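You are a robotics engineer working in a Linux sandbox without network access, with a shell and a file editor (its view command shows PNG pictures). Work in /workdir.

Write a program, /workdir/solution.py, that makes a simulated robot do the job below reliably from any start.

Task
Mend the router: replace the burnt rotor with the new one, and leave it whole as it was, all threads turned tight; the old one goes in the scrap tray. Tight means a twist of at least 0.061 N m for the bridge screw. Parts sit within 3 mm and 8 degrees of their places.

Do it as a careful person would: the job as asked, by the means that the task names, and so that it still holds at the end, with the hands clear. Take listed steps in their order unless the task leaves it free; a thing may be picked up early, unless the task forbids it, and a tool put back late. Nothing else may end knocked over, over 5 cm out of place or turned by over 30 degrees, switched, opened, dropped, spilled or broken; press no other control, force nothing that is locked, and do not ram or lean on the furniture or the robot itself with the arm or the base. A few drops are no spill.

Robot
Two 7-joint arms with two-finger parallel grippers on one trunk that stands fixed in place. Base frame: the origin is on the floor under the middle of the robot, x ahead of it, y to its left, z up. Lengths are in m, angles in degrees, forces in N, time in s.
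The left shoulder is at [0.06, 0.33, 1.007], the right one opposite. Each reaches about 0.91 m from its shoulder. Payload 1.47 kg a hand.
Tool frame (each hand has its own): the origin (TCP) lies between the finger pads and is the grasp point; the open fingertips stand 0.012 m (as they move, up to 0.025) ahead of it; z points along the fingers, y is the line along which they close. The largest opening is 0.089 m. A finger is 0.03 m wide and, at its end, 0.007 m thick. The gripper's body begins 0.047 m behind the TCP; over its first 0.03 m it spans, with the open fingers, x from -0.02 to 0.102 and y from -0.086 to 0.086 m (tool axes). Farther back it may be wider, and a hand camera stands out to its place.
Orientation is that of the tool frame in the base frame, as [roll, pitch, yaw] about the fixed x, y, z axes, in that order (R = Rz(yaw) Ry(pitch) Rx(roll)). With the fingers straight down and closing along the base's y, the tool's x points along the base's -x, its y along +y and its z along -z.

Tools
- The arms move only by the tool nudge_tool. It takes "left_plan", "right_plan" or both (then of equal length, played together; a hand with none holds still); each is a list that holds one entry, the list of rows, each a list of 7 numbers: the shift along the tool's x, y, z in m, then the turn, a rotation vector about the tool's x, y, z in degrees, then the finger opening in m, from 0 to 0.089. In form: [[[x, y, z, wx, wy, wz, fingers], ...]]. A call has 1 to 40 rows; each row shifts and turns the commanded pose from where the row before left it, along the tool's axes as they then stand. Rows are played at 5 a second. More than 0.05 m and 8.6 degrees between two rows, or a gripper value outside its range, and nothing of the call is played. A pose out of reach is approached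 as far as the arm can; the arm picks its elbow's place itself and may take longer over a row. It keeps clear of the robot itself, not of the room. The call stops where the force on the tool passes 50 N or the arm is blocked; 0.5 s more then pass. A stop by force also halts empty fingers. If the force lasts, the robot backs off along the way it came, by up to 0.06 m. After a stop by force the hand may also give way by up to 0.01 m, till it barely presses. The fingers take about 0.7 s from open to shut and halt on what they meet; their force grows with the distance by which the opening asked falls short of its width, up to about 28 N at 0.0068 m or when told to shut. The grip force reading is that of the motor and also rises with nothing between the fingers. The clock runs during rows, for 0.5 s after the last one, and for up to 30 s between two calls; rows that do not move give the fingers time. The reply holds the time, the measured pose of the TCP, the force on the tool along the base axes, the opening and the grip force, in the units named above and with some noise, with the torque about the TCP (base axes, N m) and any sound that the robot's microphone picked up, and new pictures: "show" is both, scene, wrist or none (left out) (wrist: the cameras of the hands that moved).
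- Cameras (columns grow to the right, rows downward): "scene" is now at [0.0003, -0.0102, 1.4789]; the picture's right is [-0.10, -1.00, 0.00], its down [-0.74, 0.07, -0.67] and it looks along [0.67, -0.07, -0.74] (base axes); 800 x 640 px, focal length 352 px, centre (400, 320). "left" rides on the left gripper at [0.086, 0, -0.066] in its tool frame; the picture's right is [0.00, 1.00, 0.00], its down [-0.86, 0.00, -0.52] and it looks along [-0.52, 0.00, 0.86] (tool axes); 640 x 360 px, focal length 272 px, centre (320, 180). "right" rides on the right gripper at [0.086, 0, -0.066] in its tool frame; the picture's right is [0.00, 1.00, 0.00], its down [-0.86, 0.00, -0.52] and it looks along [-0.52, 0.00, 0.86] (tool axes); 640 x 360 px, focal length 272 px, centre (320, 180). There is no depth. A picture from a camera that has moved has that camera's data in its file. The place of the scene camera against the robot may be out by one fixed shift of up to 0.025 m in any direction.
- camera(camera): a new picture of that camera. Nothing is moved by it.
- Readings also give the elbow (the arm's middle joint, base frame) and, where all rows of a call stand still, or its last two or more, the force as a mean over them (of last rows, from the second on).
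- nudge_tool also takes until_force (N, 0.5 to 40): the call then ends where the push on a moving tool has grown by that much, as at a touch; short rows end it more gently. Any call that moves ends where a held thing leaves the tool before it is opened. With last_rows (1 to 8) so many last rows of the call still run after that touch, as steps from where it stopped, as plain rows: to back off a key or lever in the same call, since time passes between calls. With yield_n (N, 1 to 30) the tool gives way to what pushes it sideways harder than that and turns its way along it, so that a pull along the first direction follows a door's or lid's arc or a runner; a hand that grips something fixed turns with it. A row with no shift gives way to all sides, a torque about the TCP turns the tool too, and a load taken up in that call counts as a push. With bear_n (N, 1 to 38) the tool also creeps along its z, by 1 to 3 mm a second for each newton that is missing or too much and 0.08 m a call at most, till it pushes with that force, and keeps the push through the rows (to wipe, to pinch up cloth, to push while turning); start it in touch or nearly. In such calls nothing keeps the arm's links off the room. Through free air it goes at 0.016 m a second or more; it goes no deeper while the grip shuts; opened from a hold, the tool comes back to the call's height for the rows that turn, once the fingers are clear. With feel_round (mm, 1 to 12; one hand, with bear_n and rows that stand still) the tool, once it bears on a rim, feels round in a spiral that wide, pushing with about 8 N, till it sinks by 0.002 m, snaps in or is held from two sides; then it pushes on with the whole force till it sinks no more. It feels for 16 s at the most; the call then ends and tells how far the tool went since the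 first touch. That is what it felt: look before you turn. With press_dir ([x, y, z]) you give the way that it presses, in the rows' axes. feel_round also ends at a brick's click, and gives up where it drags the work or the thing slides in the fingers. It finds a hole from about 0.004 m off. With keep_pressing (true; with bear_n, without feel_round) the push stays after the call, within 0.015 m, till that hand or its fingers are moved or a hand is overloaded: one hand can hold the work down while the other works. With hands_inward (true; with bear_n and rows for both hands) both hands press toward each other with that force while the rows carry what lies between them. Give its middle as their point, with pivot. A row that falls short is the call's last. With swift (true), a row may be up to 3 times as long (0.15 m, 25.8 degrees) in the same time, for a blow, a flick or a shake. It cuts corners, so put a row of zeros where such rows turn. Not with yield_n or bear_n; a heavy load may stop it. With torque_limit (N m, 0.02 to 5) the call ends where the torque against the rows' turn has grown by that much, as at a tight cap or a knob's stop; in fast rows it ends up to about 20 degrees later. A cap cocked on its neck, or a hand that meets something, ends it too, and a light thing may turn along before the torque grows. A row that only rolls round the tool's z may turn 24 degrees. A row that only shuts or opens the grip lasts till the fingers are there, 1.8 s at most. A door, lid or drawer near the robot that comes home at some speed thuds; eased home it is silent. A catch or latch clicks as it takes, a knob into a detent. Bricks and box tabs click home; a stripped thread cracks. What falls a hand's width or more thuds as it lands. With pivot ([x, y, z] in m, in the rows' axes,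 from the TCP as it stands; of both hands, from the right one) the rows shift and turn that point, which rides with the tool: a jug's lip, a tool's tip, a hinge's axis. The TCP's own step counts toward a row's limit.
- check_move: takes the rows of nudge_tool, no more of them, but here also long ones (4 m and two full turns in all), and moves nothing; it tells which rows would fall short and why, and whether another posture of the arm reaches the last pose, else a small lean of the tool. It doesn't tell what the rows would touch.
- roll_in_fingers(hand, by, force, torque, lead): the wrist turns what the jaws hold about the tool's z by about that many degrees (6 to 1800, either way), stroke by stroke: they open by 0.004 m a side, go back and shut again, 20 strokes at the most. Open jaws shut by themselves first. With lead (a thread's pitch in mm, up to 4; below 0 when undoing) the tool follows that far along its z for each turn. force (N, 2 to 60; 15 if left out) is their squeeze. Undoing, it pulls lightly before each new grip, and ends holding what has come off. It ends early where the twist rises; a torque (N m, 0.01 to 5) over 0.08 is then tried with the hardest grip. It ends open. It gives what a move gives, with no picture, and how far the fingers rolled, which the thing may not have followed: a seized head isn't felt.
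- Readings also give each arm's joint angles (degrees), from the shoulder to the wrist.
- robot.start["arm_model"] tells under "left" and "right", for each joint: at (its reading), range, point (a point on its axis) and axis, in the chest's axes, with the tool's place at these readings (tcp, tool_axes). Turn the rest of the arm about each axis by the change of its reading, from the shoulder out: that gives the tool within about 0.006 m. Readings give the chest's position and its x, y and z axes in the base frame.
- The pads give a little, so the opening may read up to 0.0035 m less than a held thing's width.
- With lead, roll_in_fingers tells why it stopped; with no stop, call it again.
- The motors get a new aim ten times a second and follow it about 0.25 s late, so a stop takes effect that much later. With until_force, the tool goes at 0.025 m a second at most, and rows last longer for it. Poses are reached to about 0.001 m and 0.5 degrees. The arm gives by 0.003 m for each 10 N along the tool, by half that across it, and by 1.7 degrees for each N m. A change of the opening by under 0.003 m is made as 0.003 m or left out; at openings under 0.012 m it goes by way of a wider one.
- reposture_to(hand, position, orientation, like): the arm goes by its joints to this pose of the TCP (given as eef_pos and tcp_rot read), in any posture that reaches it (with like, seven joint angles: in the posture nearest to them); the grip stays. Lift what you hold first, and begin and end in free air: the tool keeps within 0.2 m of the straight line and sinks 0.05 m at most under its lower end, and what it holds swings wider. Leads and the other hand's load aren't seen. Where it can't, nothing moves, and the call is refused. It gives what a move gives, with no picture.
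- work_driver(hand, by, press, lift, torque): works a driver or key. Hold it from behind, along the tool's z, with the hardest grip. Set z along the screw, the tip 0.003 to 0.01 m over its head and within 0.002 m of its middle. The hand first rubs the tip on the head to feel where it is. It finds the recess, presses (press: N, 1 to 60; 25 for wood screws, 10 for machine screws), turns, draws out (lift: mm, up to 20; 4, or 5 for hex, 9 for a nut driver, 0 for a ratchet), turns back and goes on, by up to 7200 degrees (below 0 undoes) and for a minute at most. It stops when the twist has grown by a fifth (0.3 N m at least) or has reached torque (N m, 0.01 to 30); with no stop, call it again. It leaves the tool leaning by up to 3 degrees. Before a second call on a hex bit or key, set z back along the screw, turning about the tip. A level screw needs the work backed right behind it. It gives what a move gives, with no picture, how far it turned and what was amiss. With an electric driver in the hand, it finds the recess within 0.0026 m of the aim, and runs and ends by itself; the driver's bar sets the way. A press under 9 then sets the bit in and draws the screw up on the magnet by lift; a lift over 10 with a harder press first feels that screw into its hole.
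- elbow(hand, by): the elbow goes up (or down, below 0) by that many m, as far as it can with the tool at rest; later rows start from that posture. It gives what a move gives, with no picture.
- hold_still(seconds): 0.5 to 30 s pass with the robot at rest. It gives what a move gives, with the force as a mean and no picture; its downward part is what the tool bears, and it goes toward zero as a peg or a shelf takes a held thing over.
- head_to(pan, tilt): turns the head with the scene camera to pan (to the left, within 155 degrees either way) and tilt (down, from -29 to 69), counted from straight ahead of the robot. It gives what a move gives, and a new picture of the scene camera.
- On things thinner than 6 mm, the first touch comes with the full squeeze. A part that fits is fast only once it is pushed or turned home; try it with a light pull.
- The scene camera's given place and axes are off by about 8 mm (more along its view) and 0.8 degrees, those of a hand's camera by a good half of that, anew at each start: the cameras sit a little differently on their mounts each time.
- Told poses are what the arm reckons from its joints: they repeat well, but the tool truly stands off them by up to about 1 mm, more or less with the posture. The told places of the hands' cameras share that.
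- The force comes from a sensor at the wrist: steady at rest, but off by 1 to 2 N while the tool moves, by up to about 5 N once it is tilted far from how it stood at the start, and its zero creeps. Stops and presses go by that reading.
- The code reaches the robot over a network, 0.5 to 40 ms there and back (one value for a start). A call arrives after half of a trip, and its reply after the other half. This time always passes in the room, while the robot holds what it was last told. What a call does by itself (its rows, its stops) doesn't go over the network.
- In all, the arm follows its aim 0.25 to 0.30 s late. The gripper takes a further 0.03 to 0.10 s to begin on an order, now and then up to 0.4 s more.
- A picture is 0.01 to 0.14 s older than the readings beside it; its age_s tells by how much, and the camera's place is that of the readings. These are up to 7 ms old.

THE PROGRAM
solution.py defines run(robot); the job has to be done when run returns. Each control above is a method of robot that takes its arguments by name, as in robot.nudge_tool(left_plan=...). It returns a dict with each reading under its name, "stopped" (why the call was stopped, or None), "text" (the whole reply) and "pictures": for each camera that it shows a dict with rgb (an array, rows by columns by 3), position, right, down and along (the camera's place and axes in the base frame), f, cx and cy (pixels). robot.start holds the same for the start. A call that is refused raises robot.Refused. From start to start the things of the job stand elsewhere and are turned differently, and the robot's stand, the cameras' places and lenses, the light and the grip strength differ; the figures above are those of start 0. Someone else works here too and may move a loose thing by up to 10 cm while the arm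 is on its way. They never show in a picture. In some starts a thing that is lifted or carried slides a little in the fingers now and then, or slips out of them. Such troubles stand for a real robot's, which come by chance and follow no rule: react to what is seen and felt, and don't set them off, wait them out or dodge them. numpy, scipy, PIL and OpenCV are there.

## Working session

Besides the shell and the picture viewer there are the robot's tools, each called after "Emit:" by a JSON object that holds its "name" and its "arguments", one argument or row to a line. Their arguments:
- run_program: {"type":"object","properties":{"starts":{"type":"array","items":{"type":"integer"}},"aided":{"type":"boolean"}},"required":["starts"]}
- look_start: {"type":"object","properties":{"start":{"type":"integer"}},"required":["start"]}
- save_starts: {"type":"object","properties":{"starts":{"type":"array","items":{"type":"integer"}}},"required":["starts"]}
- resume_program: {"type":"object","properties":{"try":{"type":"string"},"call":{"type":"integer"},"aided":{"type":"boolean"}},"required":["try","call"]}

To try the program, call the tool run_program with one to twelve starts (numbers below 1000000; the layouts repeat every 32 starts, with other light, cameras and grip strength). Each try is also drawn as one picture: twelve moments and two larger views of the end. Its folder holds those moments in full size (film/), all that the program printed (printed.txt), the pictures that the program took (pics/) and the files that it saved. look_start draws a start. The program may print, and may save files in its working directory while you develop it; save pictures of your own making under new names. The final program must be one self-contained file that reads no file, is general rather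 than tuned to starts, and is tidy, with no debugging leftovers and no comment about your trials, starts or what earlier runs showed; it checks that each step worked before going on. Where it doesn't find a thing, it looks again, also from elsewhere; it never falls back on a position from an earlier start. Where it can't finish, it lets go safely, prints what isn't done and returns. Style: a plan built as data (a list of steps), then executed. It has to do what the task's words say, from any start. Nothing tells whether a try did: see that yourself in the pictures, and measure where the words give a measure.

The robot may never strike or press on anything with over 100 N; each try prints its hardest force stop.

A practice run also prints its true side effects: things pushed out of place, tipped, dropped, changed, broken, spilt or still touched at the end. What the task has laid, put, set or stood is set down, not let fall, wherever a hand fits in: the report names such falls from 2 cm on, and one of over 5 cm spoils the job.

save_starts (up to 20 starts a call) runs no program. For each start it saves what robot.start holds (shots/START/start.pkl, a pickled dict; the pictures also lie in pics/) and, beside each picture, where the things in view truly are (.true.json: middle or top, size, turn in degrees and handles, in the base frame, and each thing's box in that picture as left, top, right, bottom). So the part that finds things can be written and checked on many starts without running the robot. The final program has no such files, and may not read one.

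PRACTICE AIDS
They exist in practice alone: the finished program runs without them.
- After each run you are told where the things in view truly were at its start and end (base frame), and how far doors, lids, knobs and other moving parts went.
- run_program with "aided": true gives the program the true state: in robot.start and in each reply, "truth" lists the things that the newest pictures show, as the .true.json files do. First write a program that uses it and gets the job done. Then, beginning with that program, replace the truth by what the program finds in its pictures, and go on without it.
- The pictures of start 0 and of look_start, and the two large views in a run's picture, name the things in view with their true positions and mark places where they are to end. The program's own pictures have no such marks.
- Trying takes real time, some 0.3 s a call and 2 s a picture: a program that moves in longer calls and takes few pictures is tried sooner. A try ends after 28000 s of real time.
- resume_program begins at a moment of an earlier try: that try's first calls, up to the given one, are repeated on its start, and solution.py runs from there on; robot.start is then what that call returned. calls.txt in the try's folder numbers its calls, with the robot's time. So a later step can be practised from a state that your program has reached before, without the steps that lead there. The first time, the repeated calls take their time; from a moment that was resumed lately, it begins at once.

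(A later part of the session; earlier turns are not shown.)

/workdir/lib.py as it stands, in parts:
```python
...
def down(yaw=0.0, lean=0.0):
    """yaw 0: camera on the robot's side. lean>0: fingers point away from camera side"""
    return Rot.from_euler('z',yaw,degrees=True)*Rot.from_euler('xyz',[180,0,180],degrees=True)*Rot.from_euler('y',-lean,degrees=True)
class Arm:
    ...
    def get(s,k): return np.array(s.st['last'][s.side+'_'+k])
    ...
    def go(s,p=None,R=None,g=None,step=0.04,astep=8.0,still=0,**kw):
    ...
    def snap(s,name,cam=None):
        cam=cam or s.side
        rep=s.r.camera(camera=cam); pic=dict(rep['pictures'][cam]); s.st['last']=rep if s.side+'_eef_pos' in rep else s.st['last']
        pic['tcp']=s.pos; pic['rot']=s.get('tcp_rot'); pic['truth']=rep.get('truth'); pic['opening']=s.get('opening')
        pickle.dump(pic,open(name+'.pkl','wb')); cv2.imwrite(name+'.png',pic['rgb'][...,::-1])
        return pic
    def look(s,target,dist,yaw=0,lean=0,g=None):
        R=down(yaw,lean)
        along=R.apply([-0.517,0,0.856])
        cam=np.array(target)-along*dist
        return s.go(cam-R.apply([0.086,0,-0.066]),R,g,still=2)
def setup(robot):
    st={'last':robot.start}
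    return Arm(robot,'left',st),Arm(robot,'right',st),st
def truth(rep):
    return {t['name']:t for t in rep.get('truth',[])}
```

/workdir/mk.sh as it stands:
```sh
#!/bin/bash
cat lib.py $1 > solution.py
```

View /workdir/v/a.jpg

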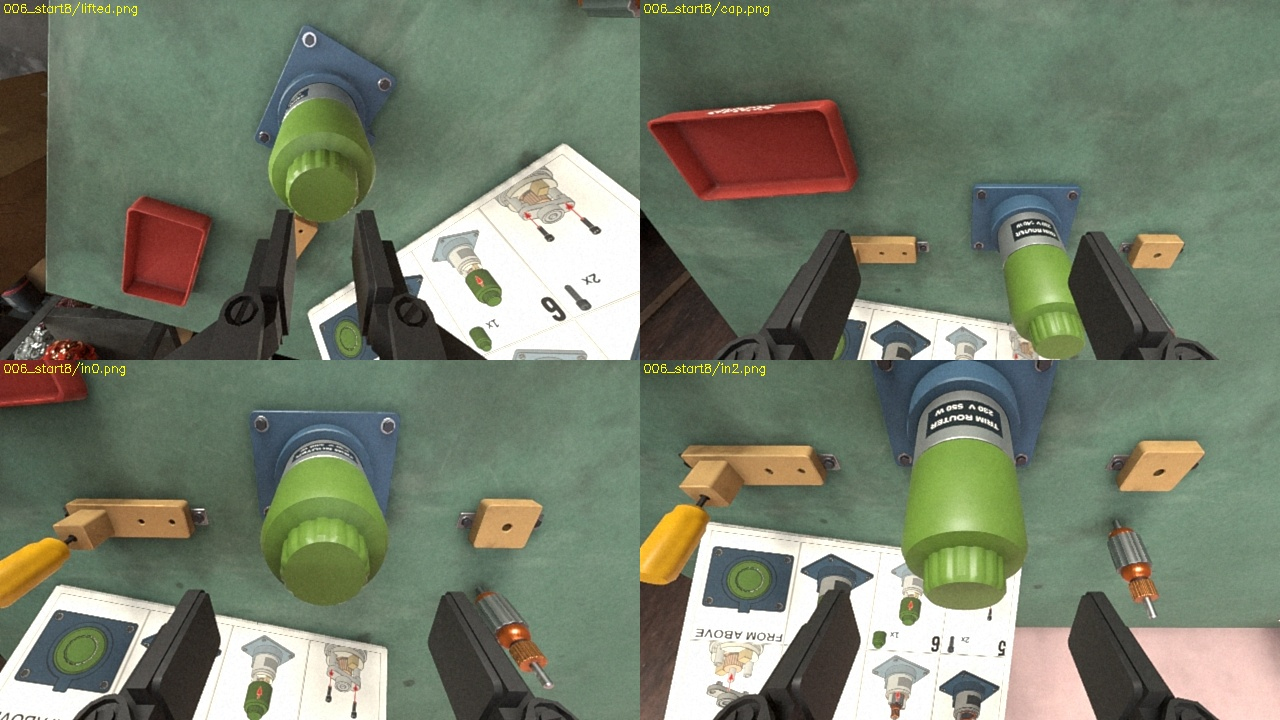

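```bash
cd /workdir; cat > cal.py <<'EOF'
import numpy as np, cv2, pickle, glob, sys, itertools
from scipy.spatial.transform import Rotation as Rot
from scipy.optimize import least_squares
np.set_printoptions(precision=4, suppress=True, linewidth=160)
def load(f): 
    p=pickle.load(open(f,'rb')); p['name']=f; return p
def pose(p,x):
    R=np.array([p['right'],p['down'],p['along']]).T
    U,_,Vt=np.linalg.svd(R); R=U@Vt
    return R@Rot.from_rotvec(x[3:6]).as_matrix(), p['position']+R@x[:3]
def rays(p,x,uv):
    R,t=pose(p,x); f=p['f']*(1+(x[6] if len(x)>6 else 0)); k=x[7] if len(x)>7 else 0
    c=np.array([p['cx'],p['cy']])+(x[8:10] if len(x)>8 else -0.5)
    n=(np.atleast_2d(uv)-c)/f
    n=n*(1+k*(n**2).sum(1))[:,None]
    d=np.c_[n,np.ones(len(n))]@R.T
    return t,d/np.linalg.norm(d,axis=1)[:,None]
def proj(p,x,P):
    R,t=pose(p,x); q=(np.atleast_2d(P)-t)@R; f=p['f']*(1+(x[6] if len(x)>6 else 0))
    return q[:,:2]/q[:,2:]*f+np.array([p['cx'],p['cy']])+(x[8:10] if len(x)>8 else -0.5)
def tri(obs,x):
    A=np.zeros((3,3)); b=np.zeros(3)
    for p,uv in obs:
        t,d=rays(p,x,np.array(uv,float)); M=np.eye(3)-np.outer(d[0],d[0]); A+=M; b+=M@t
    P=np.linalg.solve(A,b)
    return P,[float(np.round(np.linalg.norm(proj(p,x,P)[0]-uv),1)) for p,uv in obs]
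def calib(pics,n=6,verbose=True):
    sift=cv2.SIFT_create(1500,contrastThreshold=0.015,enable_precise_upscale=True); F=[]
    for p in pics:
        g=cv2.cvtColor(p['rgb'],cv2.COLOR_RGB2GRAY); k,d=sift.detectAndCompute(g,None); F.append((np.array([a.pt for a in k]),d))
    bf=cv2.BFMatcher(); pairs=[]
    def epi(x,i,j,a,b):
        t1,d1=rays(pics[i],x,a); t2,d2=rays(pics[j],x,b); B=t2-t1
        n1=np.cross(B,d1); n2=np.cross(B,d2)
        e=(n1*d2).sum(1)
        return e/np.sqrt((n1**2).sum(1)+(n2**2).sum(1))*272
    for i,j in itertools.combinations(range(len(pics)),2):
        if np.linalg.norm(pics[i]['position']-pics[j]['position'])<0.02: continue
        m=[a for a,b in bf.knnMatch(F[i][1],F[j][1],k=2) if a.distance<0.65*b.distance]
        if len(m)<8: continue
        a=F[i][0][[q.queryIdx for q in m]]; b=F[j][0][[q.trainIdx for q in m]]
        ok=(np.abs(epi(np.zeros(6),i,j,a,b))<10)&(np.linalg.norm(a-b,axis=1)>6)
        if ok.sum()>=8: pairs.append((i,j,a[ok][:80],b[ok][:80]))
    fun=lambda x:np.concatenate([epi(x,*q) for q in pairs])
    x=np.zeros(n)
    for s in (2,0.5): r=least_squares(fun,x,loss='cauchy',f_scale=s,x_scale='jac'); x=r.x
    if verbose: print(len(pairs),len(r.fun),'x mm',x[:3]*1e3,'deg',np.degrees(x[3:6]),x[6:],'med',np.median(np.abs(r.fun)))
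    return x
if __name__=='__main__':
    pics=[load(f) for f in sorted(glob.glob('runs/004_start8/*.pkl')+glob.glob('runs/006_start8/*.pkl')+glob.glob('runs/003_start8/sheet*.pkl')+['runs/003_start8/rack.pkl','runs/003_start8/router.pkl'])]
    for p in pics[:6]:
        R=Rot.from_euler('xyz',p['rot'],degrees=True); print(R.inv().apply(p['position']-p['tcp']),R.inv().apply(p['along']),R.inv().apply(p['right']))
    x=calib(pics); np.save('x8R.npy',x); calib(pics,8); calib(pics,10)
EOF
time python3 cal.py
```

```text
[ 0.0865  0.0007 -0.0664] [-0.5192 -0.0008  0.8547] [-0.0002  1.      0.0007]
[ 0.0868  0.0004 -0.0668] [-0.5179 -0.      0.8554] [0.0004 1.     0.0004]
[ 0.0866  0.0007 -0.0668] [-0.5195 -0.0005  0.8545] [0.0013 1.     0.0012]
[ 0.0862  0.0005 -0.067 ] [-0.5192  0.0009  0.8547] [ 0.0016  1.     -0.0001]
[ 0.0863  0.0007 -0.0668] [-0.5189  0.0004  0.8548] [0.0013 1.0001 0.0004]
[ 0.0863  0.0006 -0.0668] [-0.5171 -0.0011  0.856 ] [-0.0009  1.      0.0008]
180 4793 x mm [-2.3527  1.8407 -0.5922] deg [-0.2624 -0.1035 -0.4198] [] med 0.40522992214640763
180 4793 x mm [-2.1674  1.4417 -1.947 ] deg [-0.3257 -0.1189 -0.4179] [ 0.0045 -0.0019] med 0.40316335128031394
180 4793 x mm [-2.6709  1.0277 -1.7647] deg [-0.2324 -0.1513 -0.3847] [ 0.0041 -0.0013 -1.0645 -1.2803] med 0.4037314825140182
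real	0m21.158s
user	0m34.157s
sys	0m0.524s
```

```bash
cd /workdir; cat > ov.py <<'EOF'
from cal import *
def circle(c,r,n=60):
    a=np.linspace(0,2*np.pi,n); return np.c_[c[0]+r*np.cos(a),c[1]+r*np.sin(a),np.full(n,c[2])]
def view(p,crop,sc,lines=(),x=None,grid=True,gamma=1.0):
    x0,y0,x1,y1=crop
    im=cv2.resize(p['rgb'][y0:y1,x0:x1,::-1],None,fx=sc,fy=sc,interpolation=cv2.INTER_CUBIC)
    if gamma!=1: im=(255*(im/255.)**gamma).astype(np.uint8)
    for L in lines:
        uv=(proj(p,x,L)-[x0,y0]+0.5)*sc-0.5
        cv2.polylines(im,[(uv*16).astype(np.int32)],False,(255,0,255),1,cv2.LINE_AA,4)
    if grid:
        s=10 if sc>=4 else 20 if sc>=2 else 50
        for u in range((x0+s-1)//s*s,x1,s):
            X=int((u-x0+.5)*sc); cv2.line(im,(X,0),(X,6),(0,255,255)); cv2.putText(im,str(u),(X-10,16),0,0.33,(0,255,255))
            for v in range((y0+s-1)//s*s,y1,s): cv2.circle(im,(X,int((v-y0+.5)*sc)),1,(0,255,255),-1)
        for v in range((y0+s-1)//s*s,y1,s):
            Y=int((v-y0+.5)*sc); cv2.line(im,(0,Y),(6,Y),(0,255,255)); cv2.putText(im,str(v),(8,Y+4),0,0.33,(0,255,255))
    return im
def sheet(ims,cols,out='v/a.jpg'):
    h=max(i.shape[0] for i in ims); w=max(i.shape[1] for i in ims)
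    M=np.zeros((h*((len(ims)+cols-1)//cols),w*cols,3),np.uint8)
    for k,im in enumerate(ims): M[k//cols*h:k//cols*h+im.shape[0],k%cols*w:k%cols*w+im.shape[1]]=im
    cv2.imwrite(out,M,[cv2.IMWRITE_JPEG_QUALITY,92])
def onplane(p,x,uv,z):
    t,d=rays(p,x,np.array(uv,float)); return t+d*((z-t[2])/d[:,2])[:,None]
def ortho(p,x,c,z,half,res,yaw=9):
    n=int(2*half/res); g=(np.arange(n)+.5)*res-half
    A,B=np.meshgrid(-g,-g)  # up = +x', left=+y'
    R=Rot.from_euler('z',yaw,degrees=True)
    P=R.apply(np.c_[B.ravel(),A.ravel(),np.zeros(n*n)])+[c[0],c[1],z]
    uv=proj(p,x,P).reshape(n,n,2).astype(np.float32)
    return cv2.remap(p['rgb'][...,::-1],uv[...,0],uv[...,1],cv2.INTER_CUBIC)
EOF
cat > t.py <<'EOF'
from ov import *
x=np.load('x8R.npy')
c=[0.549,0.094]
L=[circle(c+[0.818],0.033),circle(c+[0.890],0.033),circle(c+[0.912],0.02)]
sheet([view(load(f),(200,60,440,360),2.5,L,x) for f in ['runs/004_start8/cap1.pkl','runs/006_start8/in2.pkl','runs/006_start8/in5.pkl']],3)
EOF
python3 t.py
```

```text
(no output)
```

View /workdir/v/a.jpg

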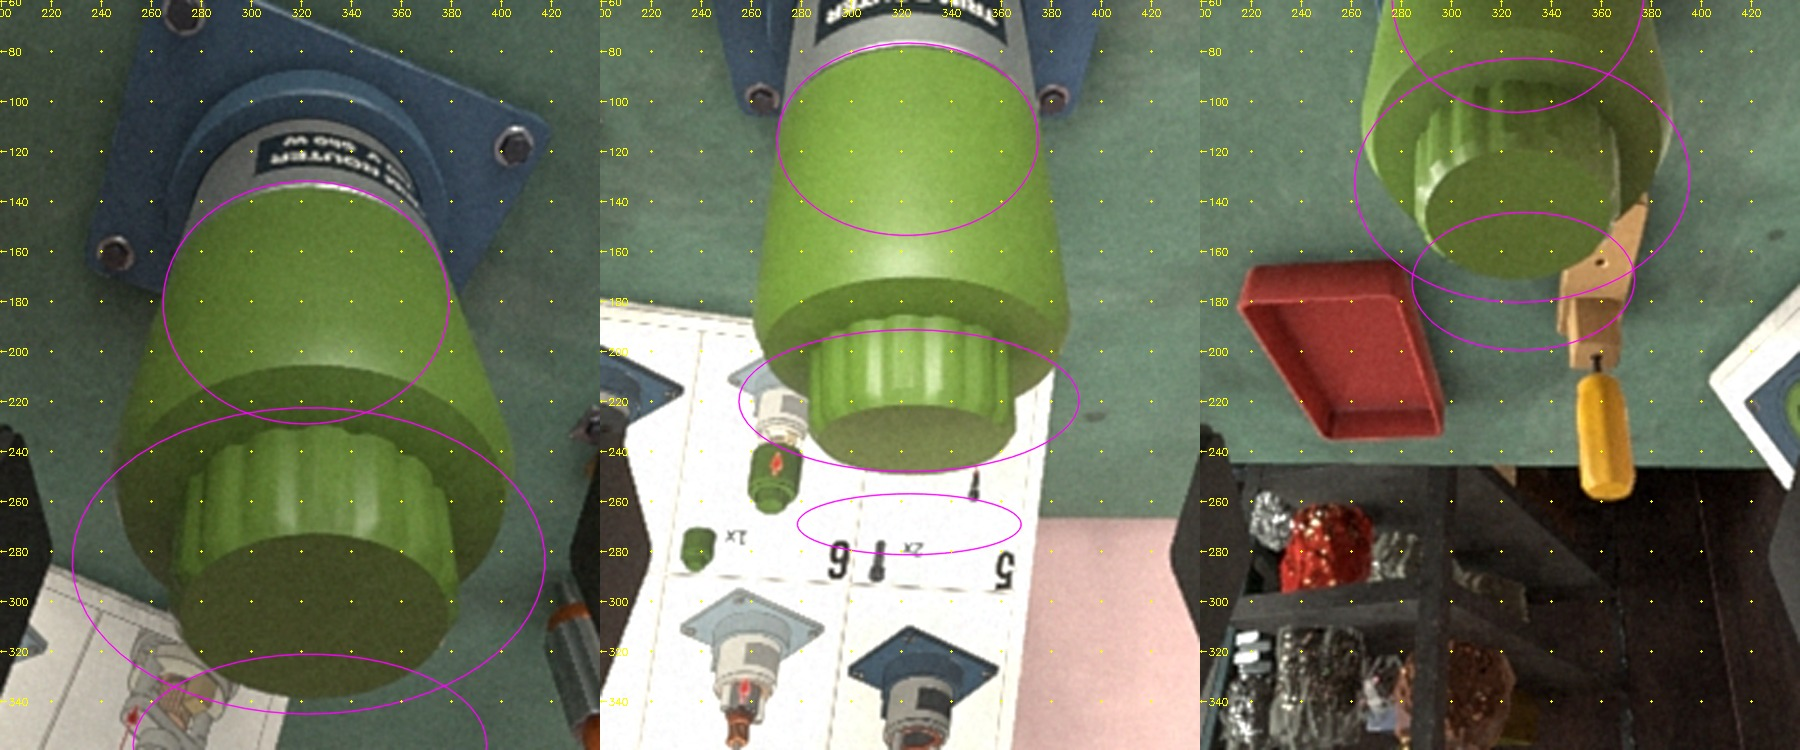

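```bash
cd /workdir; cat > e4.py <<'EOF'
def run(robot):
    L,R,st=setup(robot)
    L.go(L.pos+[0,0.2,0])
    R.go([0.42,0.0,0.80],down(0))
    for g in [0.089,0.07,0.055,0.04,0.025,0.012,0.0]:
        R.go([0.42,0,0.772],g=g,still=5); R.snap(f'g{int(g*1000)}')
        R.go([0.42,0,0.74],step=0.001,until_force=2)
        st['last']=robot.hold_still(seconds=0.5); print('TOUCH',g,R.pos,R.get('force'),R.get('opening'))
    R.go([0.42,0,0.96],g=0.089)
    R.go([0.549,0.094,0.96],down(-60))
    R.go([0.549,0.094,0.866],until_force=5,step=0.01)
    R.go(g=0.0,still=5); R.snap('cap2')
    rep=robot.roll_in_fingers(hand='right',by=-1080,force=30,lead=-2); st['last']=rep
    print(rep['text'][-200:]); print(truth(rep).get('router cap'))
    R.go(R.pos+[0,0,0.08],until_force=6,step=0.005)
    R.snap('lifted')
    R.go([0.43,0.0,0.96],down(9))
    R.go([0.43,0.0,0.81])
    R.go([0.43,0.0,0.77],until_force=3,step=0.002)
    R.go(g=0.089,still=4)
    R.go(R.pos+[0,0,0.15]); R.snap('cap')
    print(truth(st['last']).get('router cap'))
    c=np.array([0.549,0.094,0.86])
    for i,(yaw,lean,d) in enumerate([(9,0,0.14),(9,-28,0.14),(9,25,0.15),(-40,0,0.14),(-81,0,0.14),(-81,25,0.15),(-81,-28,0.14),(-130,0,0.14),(-171,0,0.14),(-130,25,.15)]):
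        R.go(R.pos*[1,1,0]+[0,0,0.96])
        R.go(None,down(yaw,lean))
        R.look(c,d,yaw,lean); R.snap(f'in{i}')
    R.go(R.pos*[1,1,0]+[0,0,0.96])
    R.go([0.549,0.094,0.93],down(-81))
    R.snap('top')
    print(st['last']['truth'])
EOF
./mk.sh e4.py
```

```text
(no output)
```

Emit:
{"name": "run_program", "arguments": {
  "starts": [8],
  "aided": true
}}

```text
start 8: the program ran to its end; ended at 139 s after 87 calls; force stops 0; side effects: none; picture: runs/007_start8/film.png
truly, at the start (base frame, m): new rotor middle [0.658, 0.302, 0.8], turned 69.0 degrees; router cap middle [0.549, 0.094, 0.856], turned -81.0 degrees; scrap tray inside top [0.499, -0.195, 0.744], turned -76.0 degrees; hex screwdriver middle [0.632, -0.116, 0.808], turned -81.0 degrees; scrap tray middle [0.499, -0.195, 0.754], turned -76.0 degrees
truly, at the end (base frame, m): new rotor middle [0.658, 0.302, 0.8], turned 69.0 degrees; brush ring middle [0.549, 0.094, 0.835], turned -81.0 degrees; bearing bridge middle [0.549, 0.094, 0.858], turned -81.0 degrees; bridge screw middle [0.545, 0.117, 0.854], turned -81.0 degrees; bridge screw middle [0.552, 0.071, 0.854], turned -81.0 degrees; router cap middle [0.43, 0.001, 0.778], turned 93.0 degrees; burnt rotor middle [0.549, 0.094, 0.81], turned -81.0 degrees; scrap tray inside top [0.499, -0.195, 0.744], turned -76.0 degrees; hex screwdriver middle [0.632, -0.116, 0.808], turned -81.0 degrees; leaflet middle [0.855, 0.006, 0.873], turned -96.0 degrees; scrap tray middle [0.499, -0.195, 0.754], turned -76.0 degrees
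.4  38.9 -29.1  75.3  18.8  70.7  22.2] None
right go [0.5354 0.0917 0.96  ] -> [0.535  0.0918 0.9591] err [0. 0. 0.] F [-0.3  0.2 -0.3] T [-0.03 -0.04 -0.01] open 0.0889 0.1 J [ 60.4  37.5 -29.1  69.8  17.5  77.2  23.3] None
right go [0.535  0.0918 0.9591] -> [0.5342 0.0909 0.9592] err [ -4.2 -12.  -19.8] F [-0.4 -0.2  0.5] T [ 0.03 -0.09  0.  ] open 0.0889 0.1 J [ 45.4  62.3 -19.9  21.5  17.  110.    8.3] None
right go [0.561  0.1083 0.9201] -> [0.5344 0.09   0.959 ] err [ -4.1 -12.  -19.9] F [-0.7  0.1  0.3] T [-0.01 -0.1   0.  ] open 0.0889 0.1 J [ 44.5  64.  -19.3  18.1  16.9 111.4   8.8] None
right go [0.5344 0.09   0.96  ] -> [0.534  0.0901 0.9597] err [-0.1 -0.   0.1] F [-0.4 -0.1  0.1] T [ 0.02 -0.06 -0.01] open 0.0889 0.1 J [ 44.7  63.5 -19.5  18.9  16.9 111.1   8.7] None
right go [0.549 0.094 0.93 ] -> [0.5493 0.0944 0.9291] err [-0.2 -0.1  0.3] F [-0.7  0.7 -0.1] T [-0.09 -0.12 -0.01] open 0.0889 0.0 J [ 46.1  38.4  -8.2  69.2   5.5  72.9 -61.2] None
[{'name': 'new rotor', 'centre': [0.658, 0.302, 0.8], 'size': [0.035, 0.035, 0.12], 'yaw': 69.0, 'tilt': 0, 'foot_top_z': [0.74, 0.86]}, {'name': 'brush ring', 'centre': [0.549, 0.094, 0.835], 'size': [0.057, 0.058, 0.022], 'yaw': -81.0, 'tilt': 0, 'foot_top_z': [0.824, 0.846]}, {'name': 'bearing bridge', 'centre': [0.549, 0.094, 0.858], 'size': [0.057, 0.024, 0.022], 'yaw': -81.0, 'tilt': 0, 'foot_top_z': [0.847, 0.869]}, {'name': 'bridge screw', 'centre': [0.545, 0.117, 0.854], 'size': [0.008, 0.008, 0.021], 'yaw': -81.0, 'tilt': 0, 'foot_top_z': [0.844, 0.865]}, {'name': 'bridge screw', 'centre': [0.552, 0.071, 0.854], 'size': [0.008, 0.008, 0.021], 'yaw': -81.0, 'tilt': 0, 'foot_top_z': [0.844, 0.865]}, {'name': 'router cap', 'centre': [0.43, 0.001, 0.778], 'size': [0.066, 0.066, 0.076], 'yaw': 93.0, 'tilt':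 0, 'foot_top_z': [0.74, 0.816]}, {'name': 'burnt rotor', 'centre': [0.549, 0.094, 0.81], 'size': [0.035, 0.035, 0.12], 'yaw': -81.0, 'tilt': 0, 'foot_top_z': [0.75, 0.87]}, {'name': 'scrap tray inside', 'top': [0.499, -0.195, 0.744], 'size': [0.16, 0.08], 'yaw': -76.0}, {'name': 'hex screwdriver', 'centre': [0.632, -0.116, 0.808], 'size': [0.026, 0.026, 0.108], 'yaw': -81.0, 'tilt': 0, 'foot_top_z': [0.754, 0.862]}, {'name': 'leaflet', 'centre': [0.855, 0.006, 0.873], 'size': [0.42, 0.193, 0.265], 'yaw': -96.0, 'tilt': 0, 'foot_top_z': [0.74, 1.005]}, {'name': 'scrap tray', 'centre': [0.499, -0.195, 0.754], 'size': [0.17, 0.09, 0.028], 'yaw': -76.0, 'tilt': 0, 'foot_top_z': [0.74, 0.768]}]
```

```bash
cd /workdir; D=runs/007_start8; grep -A0 TOUCH $D/printed.txt; sed -n 24,45p $D/printed.txt | cut -c1-250; cat > t.py <<'EOF'
from ov import *
x=np.load('x8R.npy')
sheet([view(load(f'runs/007_start8/{f}.pkl'),(245,100,395,250),4,[],x,grid=False) for f in ['in0','in1','in2','in3','in4','in5']],3)
EOF
python3 t.py
```

```text
TOUCH 0.089 [ 0.4194 -0.0001  0.7521] [-0.4  0.2  0.4] 0.0889
--
TOUCH 0.07 [0.4205 0.0002 0.7587] [-0.3  0.1  0.4] 0.0695
--
TOUCH 0.055 [ 0.4197 -0.0001  0.7622] [-0.3  0.2  0.2] 0.0547
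--
TOUCH 0.04 [0.4198 0.0005 0.7641] [-0.2  0.   0.4] 0.0395
--
TOUCH 0.025 [ 0.4204 -0.0004  0.765 ] [-0.2  0.1  0.5] 0.0247
--
TOUCH 0.012 [ 0.4194 -0.0002  0.7653] [-0.2 -0.1  0.5] 0.0125
--
TOUCH 0.0 [0.4209 0.0004 0.7643] [-0.2  0.1  0.3] 0.0
right go [0.42 0.   0.96] -> [ 0.4192 -0.0004  0.96  ] err [0.  0.2 0. ] F [-0.5  0.  -0.1] T [ 0.01 -0.05 -0.01] open 0.0885 0.1 J [  52.8    3.8  -10.5  113.8    0.7   62.4 -138. ] None
right go [0.549 0.094 0.96 ] -> [0.5494 0.0936 0.9602] err [-0.2  0.1 -0.3] F [-0.5 -0.1  0.4] T [ 0.04 -0.06  0.  ] open 0.0889 0.0 J [ 51.6  38.9 -17.6  64.5  11.1  78.3 -84.3] None
right go [0.549 0.094 0.866] -> [0.5487 0.0949 0.8654] err [0.  0.  0.2] F [-0.3  0.   0.3] T [ 0.   -0.04  0.  ] open 0.0885 0.1 J [ 53.1  42.  -17.8  75.3  13.   64.8 -85.8] None
right go [0.5487 0.0949 0.8654] -> [0.5484 0.0946 0.8658] err [-0.1 -0.  -0. ] F [-0.3 -0.1  0.3] T [ 0.01 -0.03 -0.01] open 0.0661 19.4 J [ 53.1  42.  -17.8  75.3  13.   65.  -85.8] None
07]
chest axes: [[1.0, 0.0, 0.0], [0.0, 1.0, 0.0001], [0.0, -0.0001, 1.0]]
head pan, tilt: [4.9, 50.6]
heard: pop
fingers rolled: -95.0
strokes: 3
stopped: it has come off its thread and is still held
{'name': 'router cap', 'centre': [0.549, 0.094, 0.856], 'size': [0.066, 0.066, 0.076], 'yaw': -60.0, 'tilt': 0, 'foot_top_z': [0.818, 0.894]}
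right go [0.5492 0.0944 0.9458] -> [0.5493 0.0935 0.9463] err [0. 0. 0.] F [-0.3  0.  -0.7] T [ 0.   -0.03 -0.01] open 0.0657 19.3 J [ 55.2  39.2 -22.8  67.6  14.7  75.7  -2. ] None
right go [0.43 0.   0.96] -> [0.4298 0.0001 0.9594] err [ 0.3  0.  -0.4] F [ 0.1  0.3 -0.2] T [-0.05  0.03 -0.01] open 0.0657 19.8 J [  45.1    5.2   -3.5  112.     0.6   62.6 -147.3] None
right go [0.43 0.   0.81] -> [0.4301 0.0004 0.81  ] err [0.  0.1 0. ] F [-0.3  0.  -0.2] T [ 0.01 -0.04 -0.01] open 0.0657 19.1 J [  47.7   18.    -6.2  122.2    3.3   39.8 -149.2] None
right go [0.43 0.   0.77] -> [0.4299 0.0011 0.7882] err [-0.1 -0.1 -0. ] F [-0.3 -0.3  0.4] T [ 0.   -0.02  0.  ] open 0.0657 18.9 J [  47.2   20.8   -5.5  122.5    3.6   36.7 -149.4] stopped in row 14 (right hand): the force on the tool changed by a
right go [0.4299 0.0011 0.7882] -> [0.4299 0.0011 0.7882] err [0. 0. 0.] F [-0.2 -0.1  0.1] T [ 0.02 -0.04 -0.01] open 0.0889 0.0 J [  47.2   20.7   -5.5  122.5    3.6   36.7 -149.4] None
right go [0.4299 0.0011 0.9382] -> [ 0.4297 -0.0004  0.9377] err [ 0.1  0.1 -0.1] F [ 0.2  0.  -0.5] T [0.   0.01 0.  ] open 0.0889 0.1 J [  46.     6.3   -4.5  114.4    0.8   59.1 -147.4] None
{'name': 'router cap', 'centre': [0.43, 0.001, 0.778], 'size': [0.066, 0.066, 0.076], 'yaw': 93.0, 'tilt': 0, 'foot_top_z': [0.74, 0.816]}
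right go [ 0.4297 -0.0004  0.96  ] -> [0.4293 0.0007 0.9605] err [-0.1 -0.   0.1] F [-0.1 -0.1 -0.3] T [ 0.01 -0.02  0.01] open 0.0889 0.1 J [  45.9    5.2   -4.2  111.9    0.6   62.7 -147.2] None
right go [0.4293 0.0007 0.9605] -> [0.4294 0.0008 0.9606] err [0.2 0.1 0.1] F [-0.2 -0.2  0. ] T [ 0.04 -0.03  0.  ] open 0.0889 0.1 J [  45.9    5.2   -4.2  111.9    0.6   62.8 -147.7] None
right go [0.5625 0.0961 0.9138] -> [0.5627 0.0958 0.9134] err [-0.1  0.   0.1] F [-0.3 -0.1 -0.1] T [ 0.02 -0.05  0.  ] open 0.0889 0.0 J [  43.6   41.5   -5.2   66.5    3.5   72.1 -150.5] None
```

View /workdir/v/a.jpg

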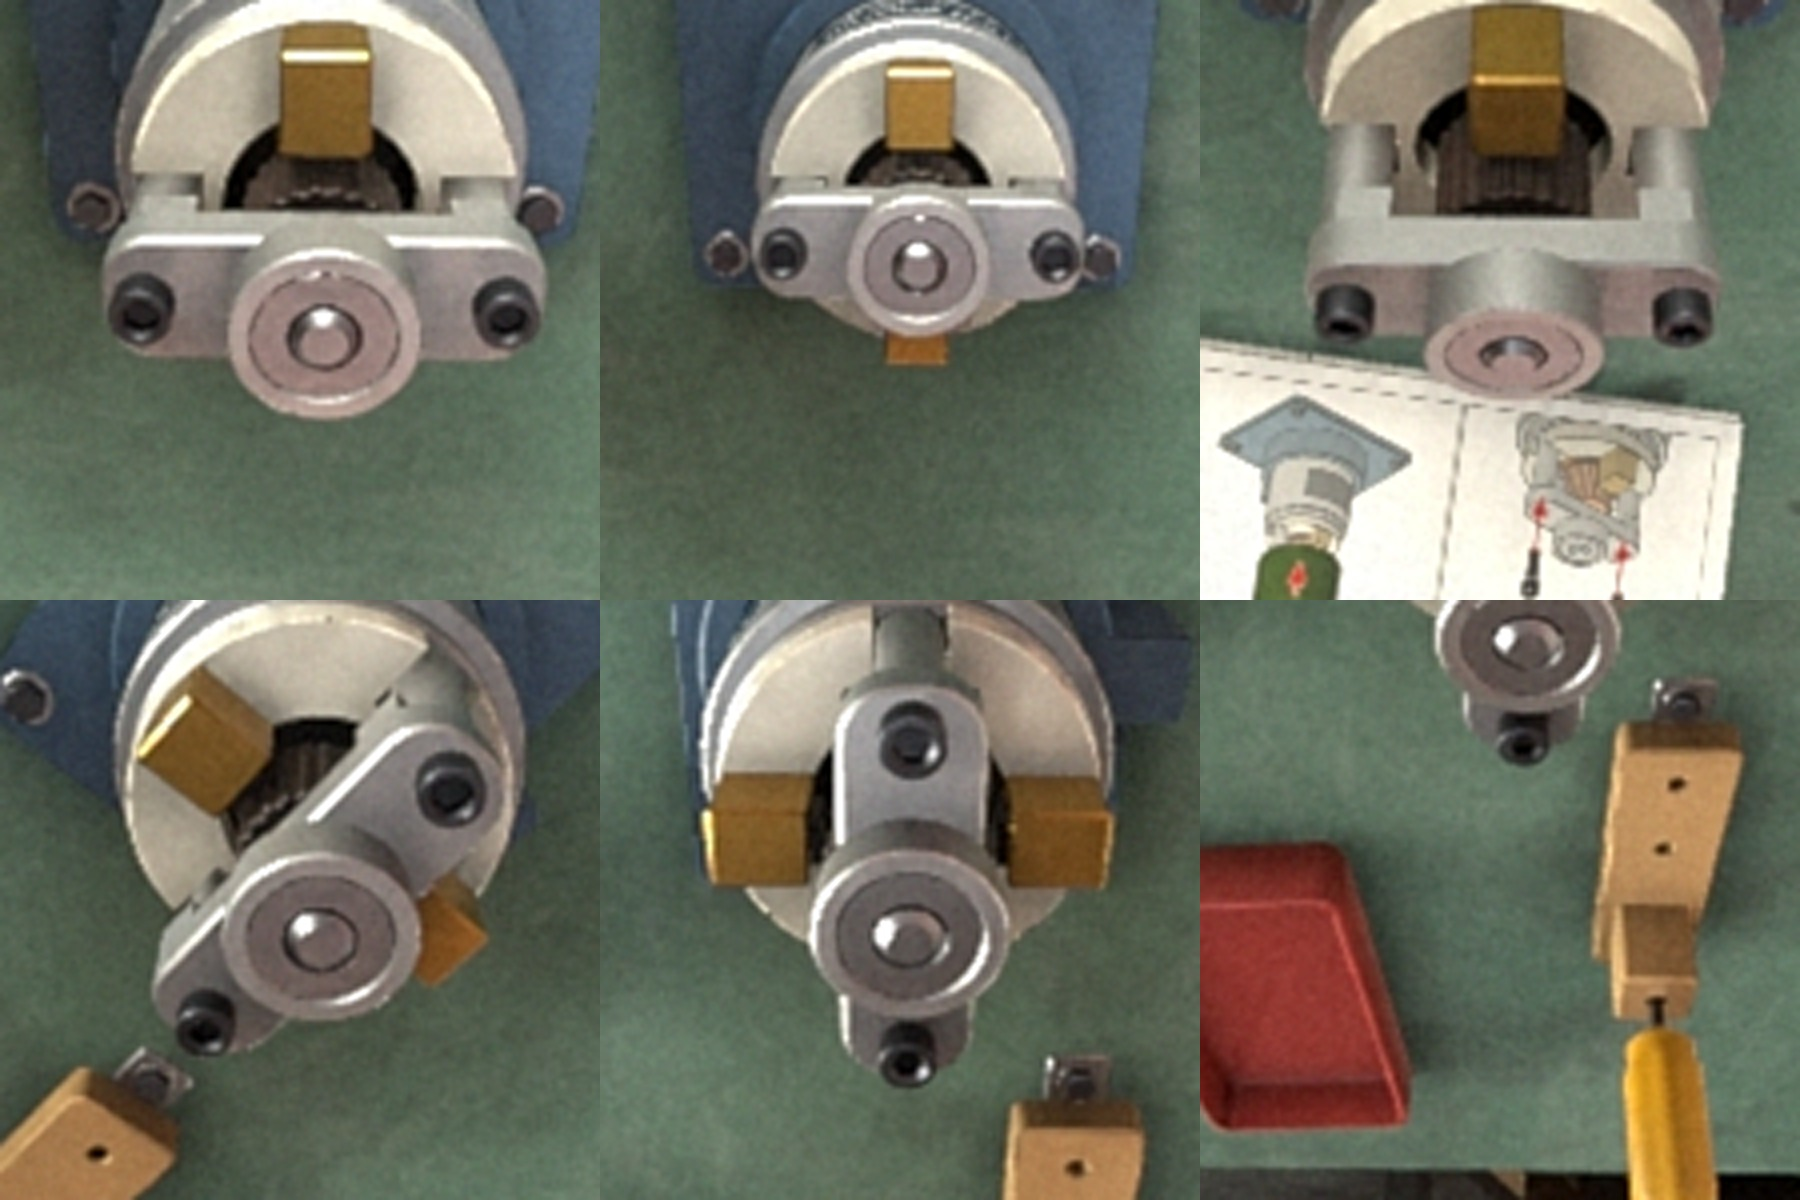

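```bash
cd /workdir; cat > lib.py <<'EOF'
import numpy as np, cv2, pickle
from scipy.spatial.transform import Rotation as Rot
np.set_printoptions(precision=4, suppress=True, linewidth=160)
def down(yaw=0.0, lean=0.0):
    """yaw 0: camera on the robot's side. lean>0: fingers point away from camera side"""
    return Rot.from_euler('z',yaw,degrees=True)*Rot.from_euler('xyz',[180,0,180],degrees=True)*Rot.from_euler('y',-lean,degrees=True)
def tip(g): return np.interp(g,[0,.012,.025,.04,.055,.07,.089],[.0245,.0252,.025,.024,.0222,.0187,.012])
class Arm:
    def __init__(s, robot, side, st):
        s.r=robot; s.side=side; s.st=st; s.quiet=False
        s.sync(); s.open=st['last'][side+'_opening'] if st['last'][side+'_grip_force']<3 else 0
    def sync(s):
        s.p=s.pos.copy(); s.R=s.rot
    @property
    def pos(s): return np.array(s.st['last'][s.side+'_eef_pos'])
    @property
    def rot(s): return Rot.from_euler('xyz',s.st['last'][s.side+'_tcp_rot'],degrees=True)
    def get(s,k): return np.array(s.st['last'].get(s.side+'_'+k))
    def rows(s,p,R,g,step=0.04,astep=8.0,n=None):
        d=p-s.p; w=(s.R.inv()*R).as_rotvec(degrees=True)
        n=n or max(1,int(np.ceil(max(np.linalg.norm(d)/step,np.linalg.norm(w)/astep))))
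        out=[]
        for i in range(n):
            Ri=s.R*Rot.from_rotvec(w*i/n,degrees=True)
            out.append([float(x) for x in (*Ri.inv().apply(d/n),*(w/n),g)])
        return out
    def play(s,rows,**kw):
        rep=s.r.nudge_tool(**{s.side+'_plan':[rows]},**kw); s.st['last']=rep; return rep
    def say(s,tag=''):
        rep=s.st['last']
        if not s.quiet: print(tag,s.side[0],s.pos,'e',np.round((s.pos-s.p)*1e3,1),np.round((s.rot*s.R.inv()).as_rotvec(degrees=True),1),'F',s.get('force'),'T',s.get('torque'),'g',s.get('opening'),s.get('grip_force'),'J7',s.get('joint angles')[6],rep.get('heard',''),(rep['stopped'] or '')[:150])
    def go(s,p=None,R=None,g=None,step=0.04,astep=8.0,still=0,tag='',**kw):
        p=s.p if p is None else np.array(p,float); R=s.R if R is None else R
        if g is not None: s.open=g
        rows=s.rows(p,R,min(s.open,0.089),step,astep)+[[0,0,0,0,0,0,min(s.open,.089)]]*still
        while rows:
            rep=s.play(rows[:40],**kw); rows=rows[40:]
            if rep['stopped']: break
        s.p=p; s.R=R
        s.say(tag)
        if rep['stopped'] or 'bear_n' in kw or 'yield_n' in kw: s.sync()
        return rep
    def fine(s,p,R,n=2):
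        for i in range(n):
            if np.linalg.norm(s.pos-p)<0.00025 and (s.rot*R.inv()).magnitude()<0.004: break
            s.go(s.p+(p-s.pos),R*s.rot.inv()*s.R,still=2,tag='fine')
    def snap(s,name,cam=None):
        cam=cam or s.side
        rep=s.r.camera(camera=cam); pic=dict(rep['pictures'][cam]); s.st['last']=rep if s.side+'_eef_pos' in rep else s.st['last']
        pic['tcp']=s.pos; pic['rot']=s.get('tcp_rot'); pic['truth']=rep.get('truth'); pic['opening']=s.get('opening')
        pickle.dump(pic,open(name+'.pkl','wb')); cv2.imwrite(name+'.png',pic['rgb'][...,::-1])
        return pic
    def look(s,target,dist,yaw=0,lean=0,g=None):
        R=down(yaw,lean)
        along=R.apply([-0.517,0,0.856])
        cam=np.array(target)-along*dist
        return s.go(cam-R.apply([0.086,0,-0.066]),R,g,still=2)
def setup(robot):
    st={'last':robot.start}
    return Arm(robot,'left',st),Arm(robot,'right',st),st
def tr(st,name):
    return [(t['centre'],t['yaw'],t['tilt']) for t in st['last'].get('truth',[]) if t['name']==name]
EOF
cat > e5.py <<'EOF'
def run(robot):
    L,R,st=setup(robot)
    R.go([0.35,-0.35,1.1])
    c=np.array([0.549,0.094,0])
    L.go(c+[0,0,0.96],down(30))
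    for k in range(3):
        st['last']=robot.hold_still(seconds=0.5); L.say('hold')
    for d in ([0.01,0,0],[0,0.01,0],[0,0,0.01],[0.0005,0,0]):
        L.go(c+[0,0,0.96]+d); L.go(c+[0,0,0.96]); L.go(still=3,tag='still')
    L.fine(c+[0,0,0.96],down(30),4)
    L.snap('a')
    L.go(c+[0,0,0.866],step=0.01); L.fine(c+[0,0,0.866],down(30))
    L.go(g=0,still=5)
    for a in list(range(33,60,3))+list(range(60,130,10)):
        L.go(None,down(a),still=2,tag=f'{a}'); print('    ',tr(st,'router cap'))
    L.go(L.p+[0,0,0.004],step=0.001,until_force=4);print('    ',tr(st,'router cap'))
    print(st['last']['text'])
EOF
./mk.sh e5.py
```

```text
(no output)
```

Emit:
{"name": "run_program", "arguments": {
  "starts": [8],
  "aided": true
}}

```text
start 8: the program ran to its end; ended at 48 s after 39 calls; force stops 0; side effects: rt dome is still touched; picture: runs/008_start8/film.png
truly, at the start (base frame, m): new rotor middle [0.658, 0.302, 0.8], turned 69.0 degrees; router cap middle [0.549, 0.094, 0.856], turned -81.0 degrees; scrap tray inside top [0.499, -0.195, 0.744], turned -76.0 degrees; hex screwdriver middle [0.632, -0.116, 0.808], turned -81.0 degrees; scrap tray middle [0.499, -0.195, 0.754], turned -76.0 degrees
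truly, at the end (base frame, m): new rotor middle [0.658, 0.302, 0.8], turned 69.0 degrees; router cap middle [0.549, 0.093, 0.858], turned -25.0 degrees; scrap tray inside top [0.499, -0.195, 0.744], turned -76.0 degrees; hex screwdriver middle [0.632, -0.116, 0.808], turned -81.0 degrees; leaflet middle [0.855, 0.006, 0.873], turned -96.0 degrees; scrap tray middle [0.499, -0.195, 0.754], turned -76.0 degrees
4.0, 0)]
54 l [0.5487 0.0938 0.8666] e [-0.2 -0.1  0. ] [-0.   0.1 -0. ] F [-0.7 -0.3  0. ] T [ 0.   -0.02 -0.15] g 0.0661 19.3 J7 -113.0  
     [([0.549, 0.094, 0.856], -62.0, 0)]
57 l [0.5486 0.0938 0.8666] e [-0.3 -0.1  0. ] [-0.   0.1 -0.3] F [-0.5 -0.2 -0.2] T [-0.01 -0.06 -0.16] g 0.0661 19.5 J7 -110.4  
     [([0.549, 0.094, 0.856], -59.0, 0)]
60 l [0.5485 0.0936 0.8666] e [-0.4 -0.3  0. ] [-0.1  0.2 -0.2] F [-0.3 -0.7 -0.1] T [ 0.    0.   -0.14] g 0.0657 19.9 J7 -108.3  
     [([0.549, 0.094, 0.856], -57.0, 0)]
70 l [0.5487 0.0941 0.8662] e [-0.2  0.2 -0.4] [-0.2  0.2 -0. ] F [-2.8  0.   0.1] T [ 0.   -0.05 -0.13] g 0.0661 19.7 J7 -98.7  
     [([0.549, 0.094, 0.856], -54.0, 0)]
80 l [0.5486 0.0942 0.8663] e [-0.3  0.3 -0.3] [-0.1  0.2 -0.3] F [-1.8  1.2  0.6] T [ 0.04  0.   -0.13] g 0.0657 19.4 J7 -89.5  
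     [([0.549, 0.094, 0.856], -51.0, 0)]
90 l [0.5485 0.0943 0.8664] e [-0.4  0.4 -0.2] [-0.2  0.2 -0.2] F [-3.3  0.5  1.1] T [-0.07  0.19 -0.13] g 0.0657 19.6 J7 -80.9  
     [([0.549, 0.094, 0.856], -48.0, 0)]
100 l [0.5488 0.0951 0.8667] e [-0.1  1.2  0.1] [-0.1  0.3  0.1] F [-3.   1.5  0.7] T [ 0.07  0.09 -0.05] g 0.0661 19.8 J7 -71.2 pop 
     [([0.549, 0.093, 0.856], -45.0, 0)]
110 l [0.5485 0.0948 0.8669] e [-0.4  0.9  0.3] [ 0.1  0.4 -0.1] F [-4.8  2.3  3.3] T [ 0.03  0.06 -0.07] g 0.0661 19.3 J7 -61.9  
     [([0.549, 0.093, 0.856], -35.0, 1)]
120 l [0.5483 0.0947 0.8679] e [-0.6  0.8  1.3] [0.2 0.2 0.2] F [-5.   2.5  3.5] T [ 0.04  0.16 -0.03] g 0.0661 20.2 J7 -52.1  
     [([0.55, 0.093, 0.857], -25.0, 1)]
 l [0.5484 0.0943 0.8687] e [-0.5  0.4 -1.9] [0.3 0.3 0.3] F [-2.4  1.5 -1.2] T [ 0.08  0.13 -0.01] g 0.0661 19.8 J7 -51.9  
     [([0.549, 0.093, 0.858], -25.0, 1)]
time_s: 47.7
left_eef_pos: [0.5484, 0.0943, 0.8687]
left_tcp_rot: [179.9, 0.4, -59.7]
left_force: [-2.4, 1.5, -1.2]
left_torque: [0.08, 0.13, -0.01]
left_opening: 0.0661
left_grip_force: 19.8
left_joint angles: [69.9, 29.4, -50.5, 106.7, 26.6, 57.0, -51.9]
left_elbow: [0.1568, 0.1821, 1.246]
right_eef_pos: [0.3499, -0.3497, 1.0995]
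right_tcp_rot: [180.0, 0.0, -180.0]
right_force: [-0.4, 0.2, 0.0]
right_torque: [-0.02, -0.05, 0.0]
right_opening: 0.0889
right_grip_force: 0.0
right_joint angles: [44.0, -44.3, -29.5, 125.8, -20.2, 94.2, -159.6]
right_elbow: [-0.0462, -0.468, 1.249]
left joints allow a turn about the tool's z of: [130.0, -250.0]
chest position: [0.0001, 0.0001, 1.007]
chest axes: [[1.0, 0.0, 0.0], [0.0, 1.0, 0.0], [0.0, 0.0, 1.0]]
head pan, tilt: [4.9, 50.6]
```

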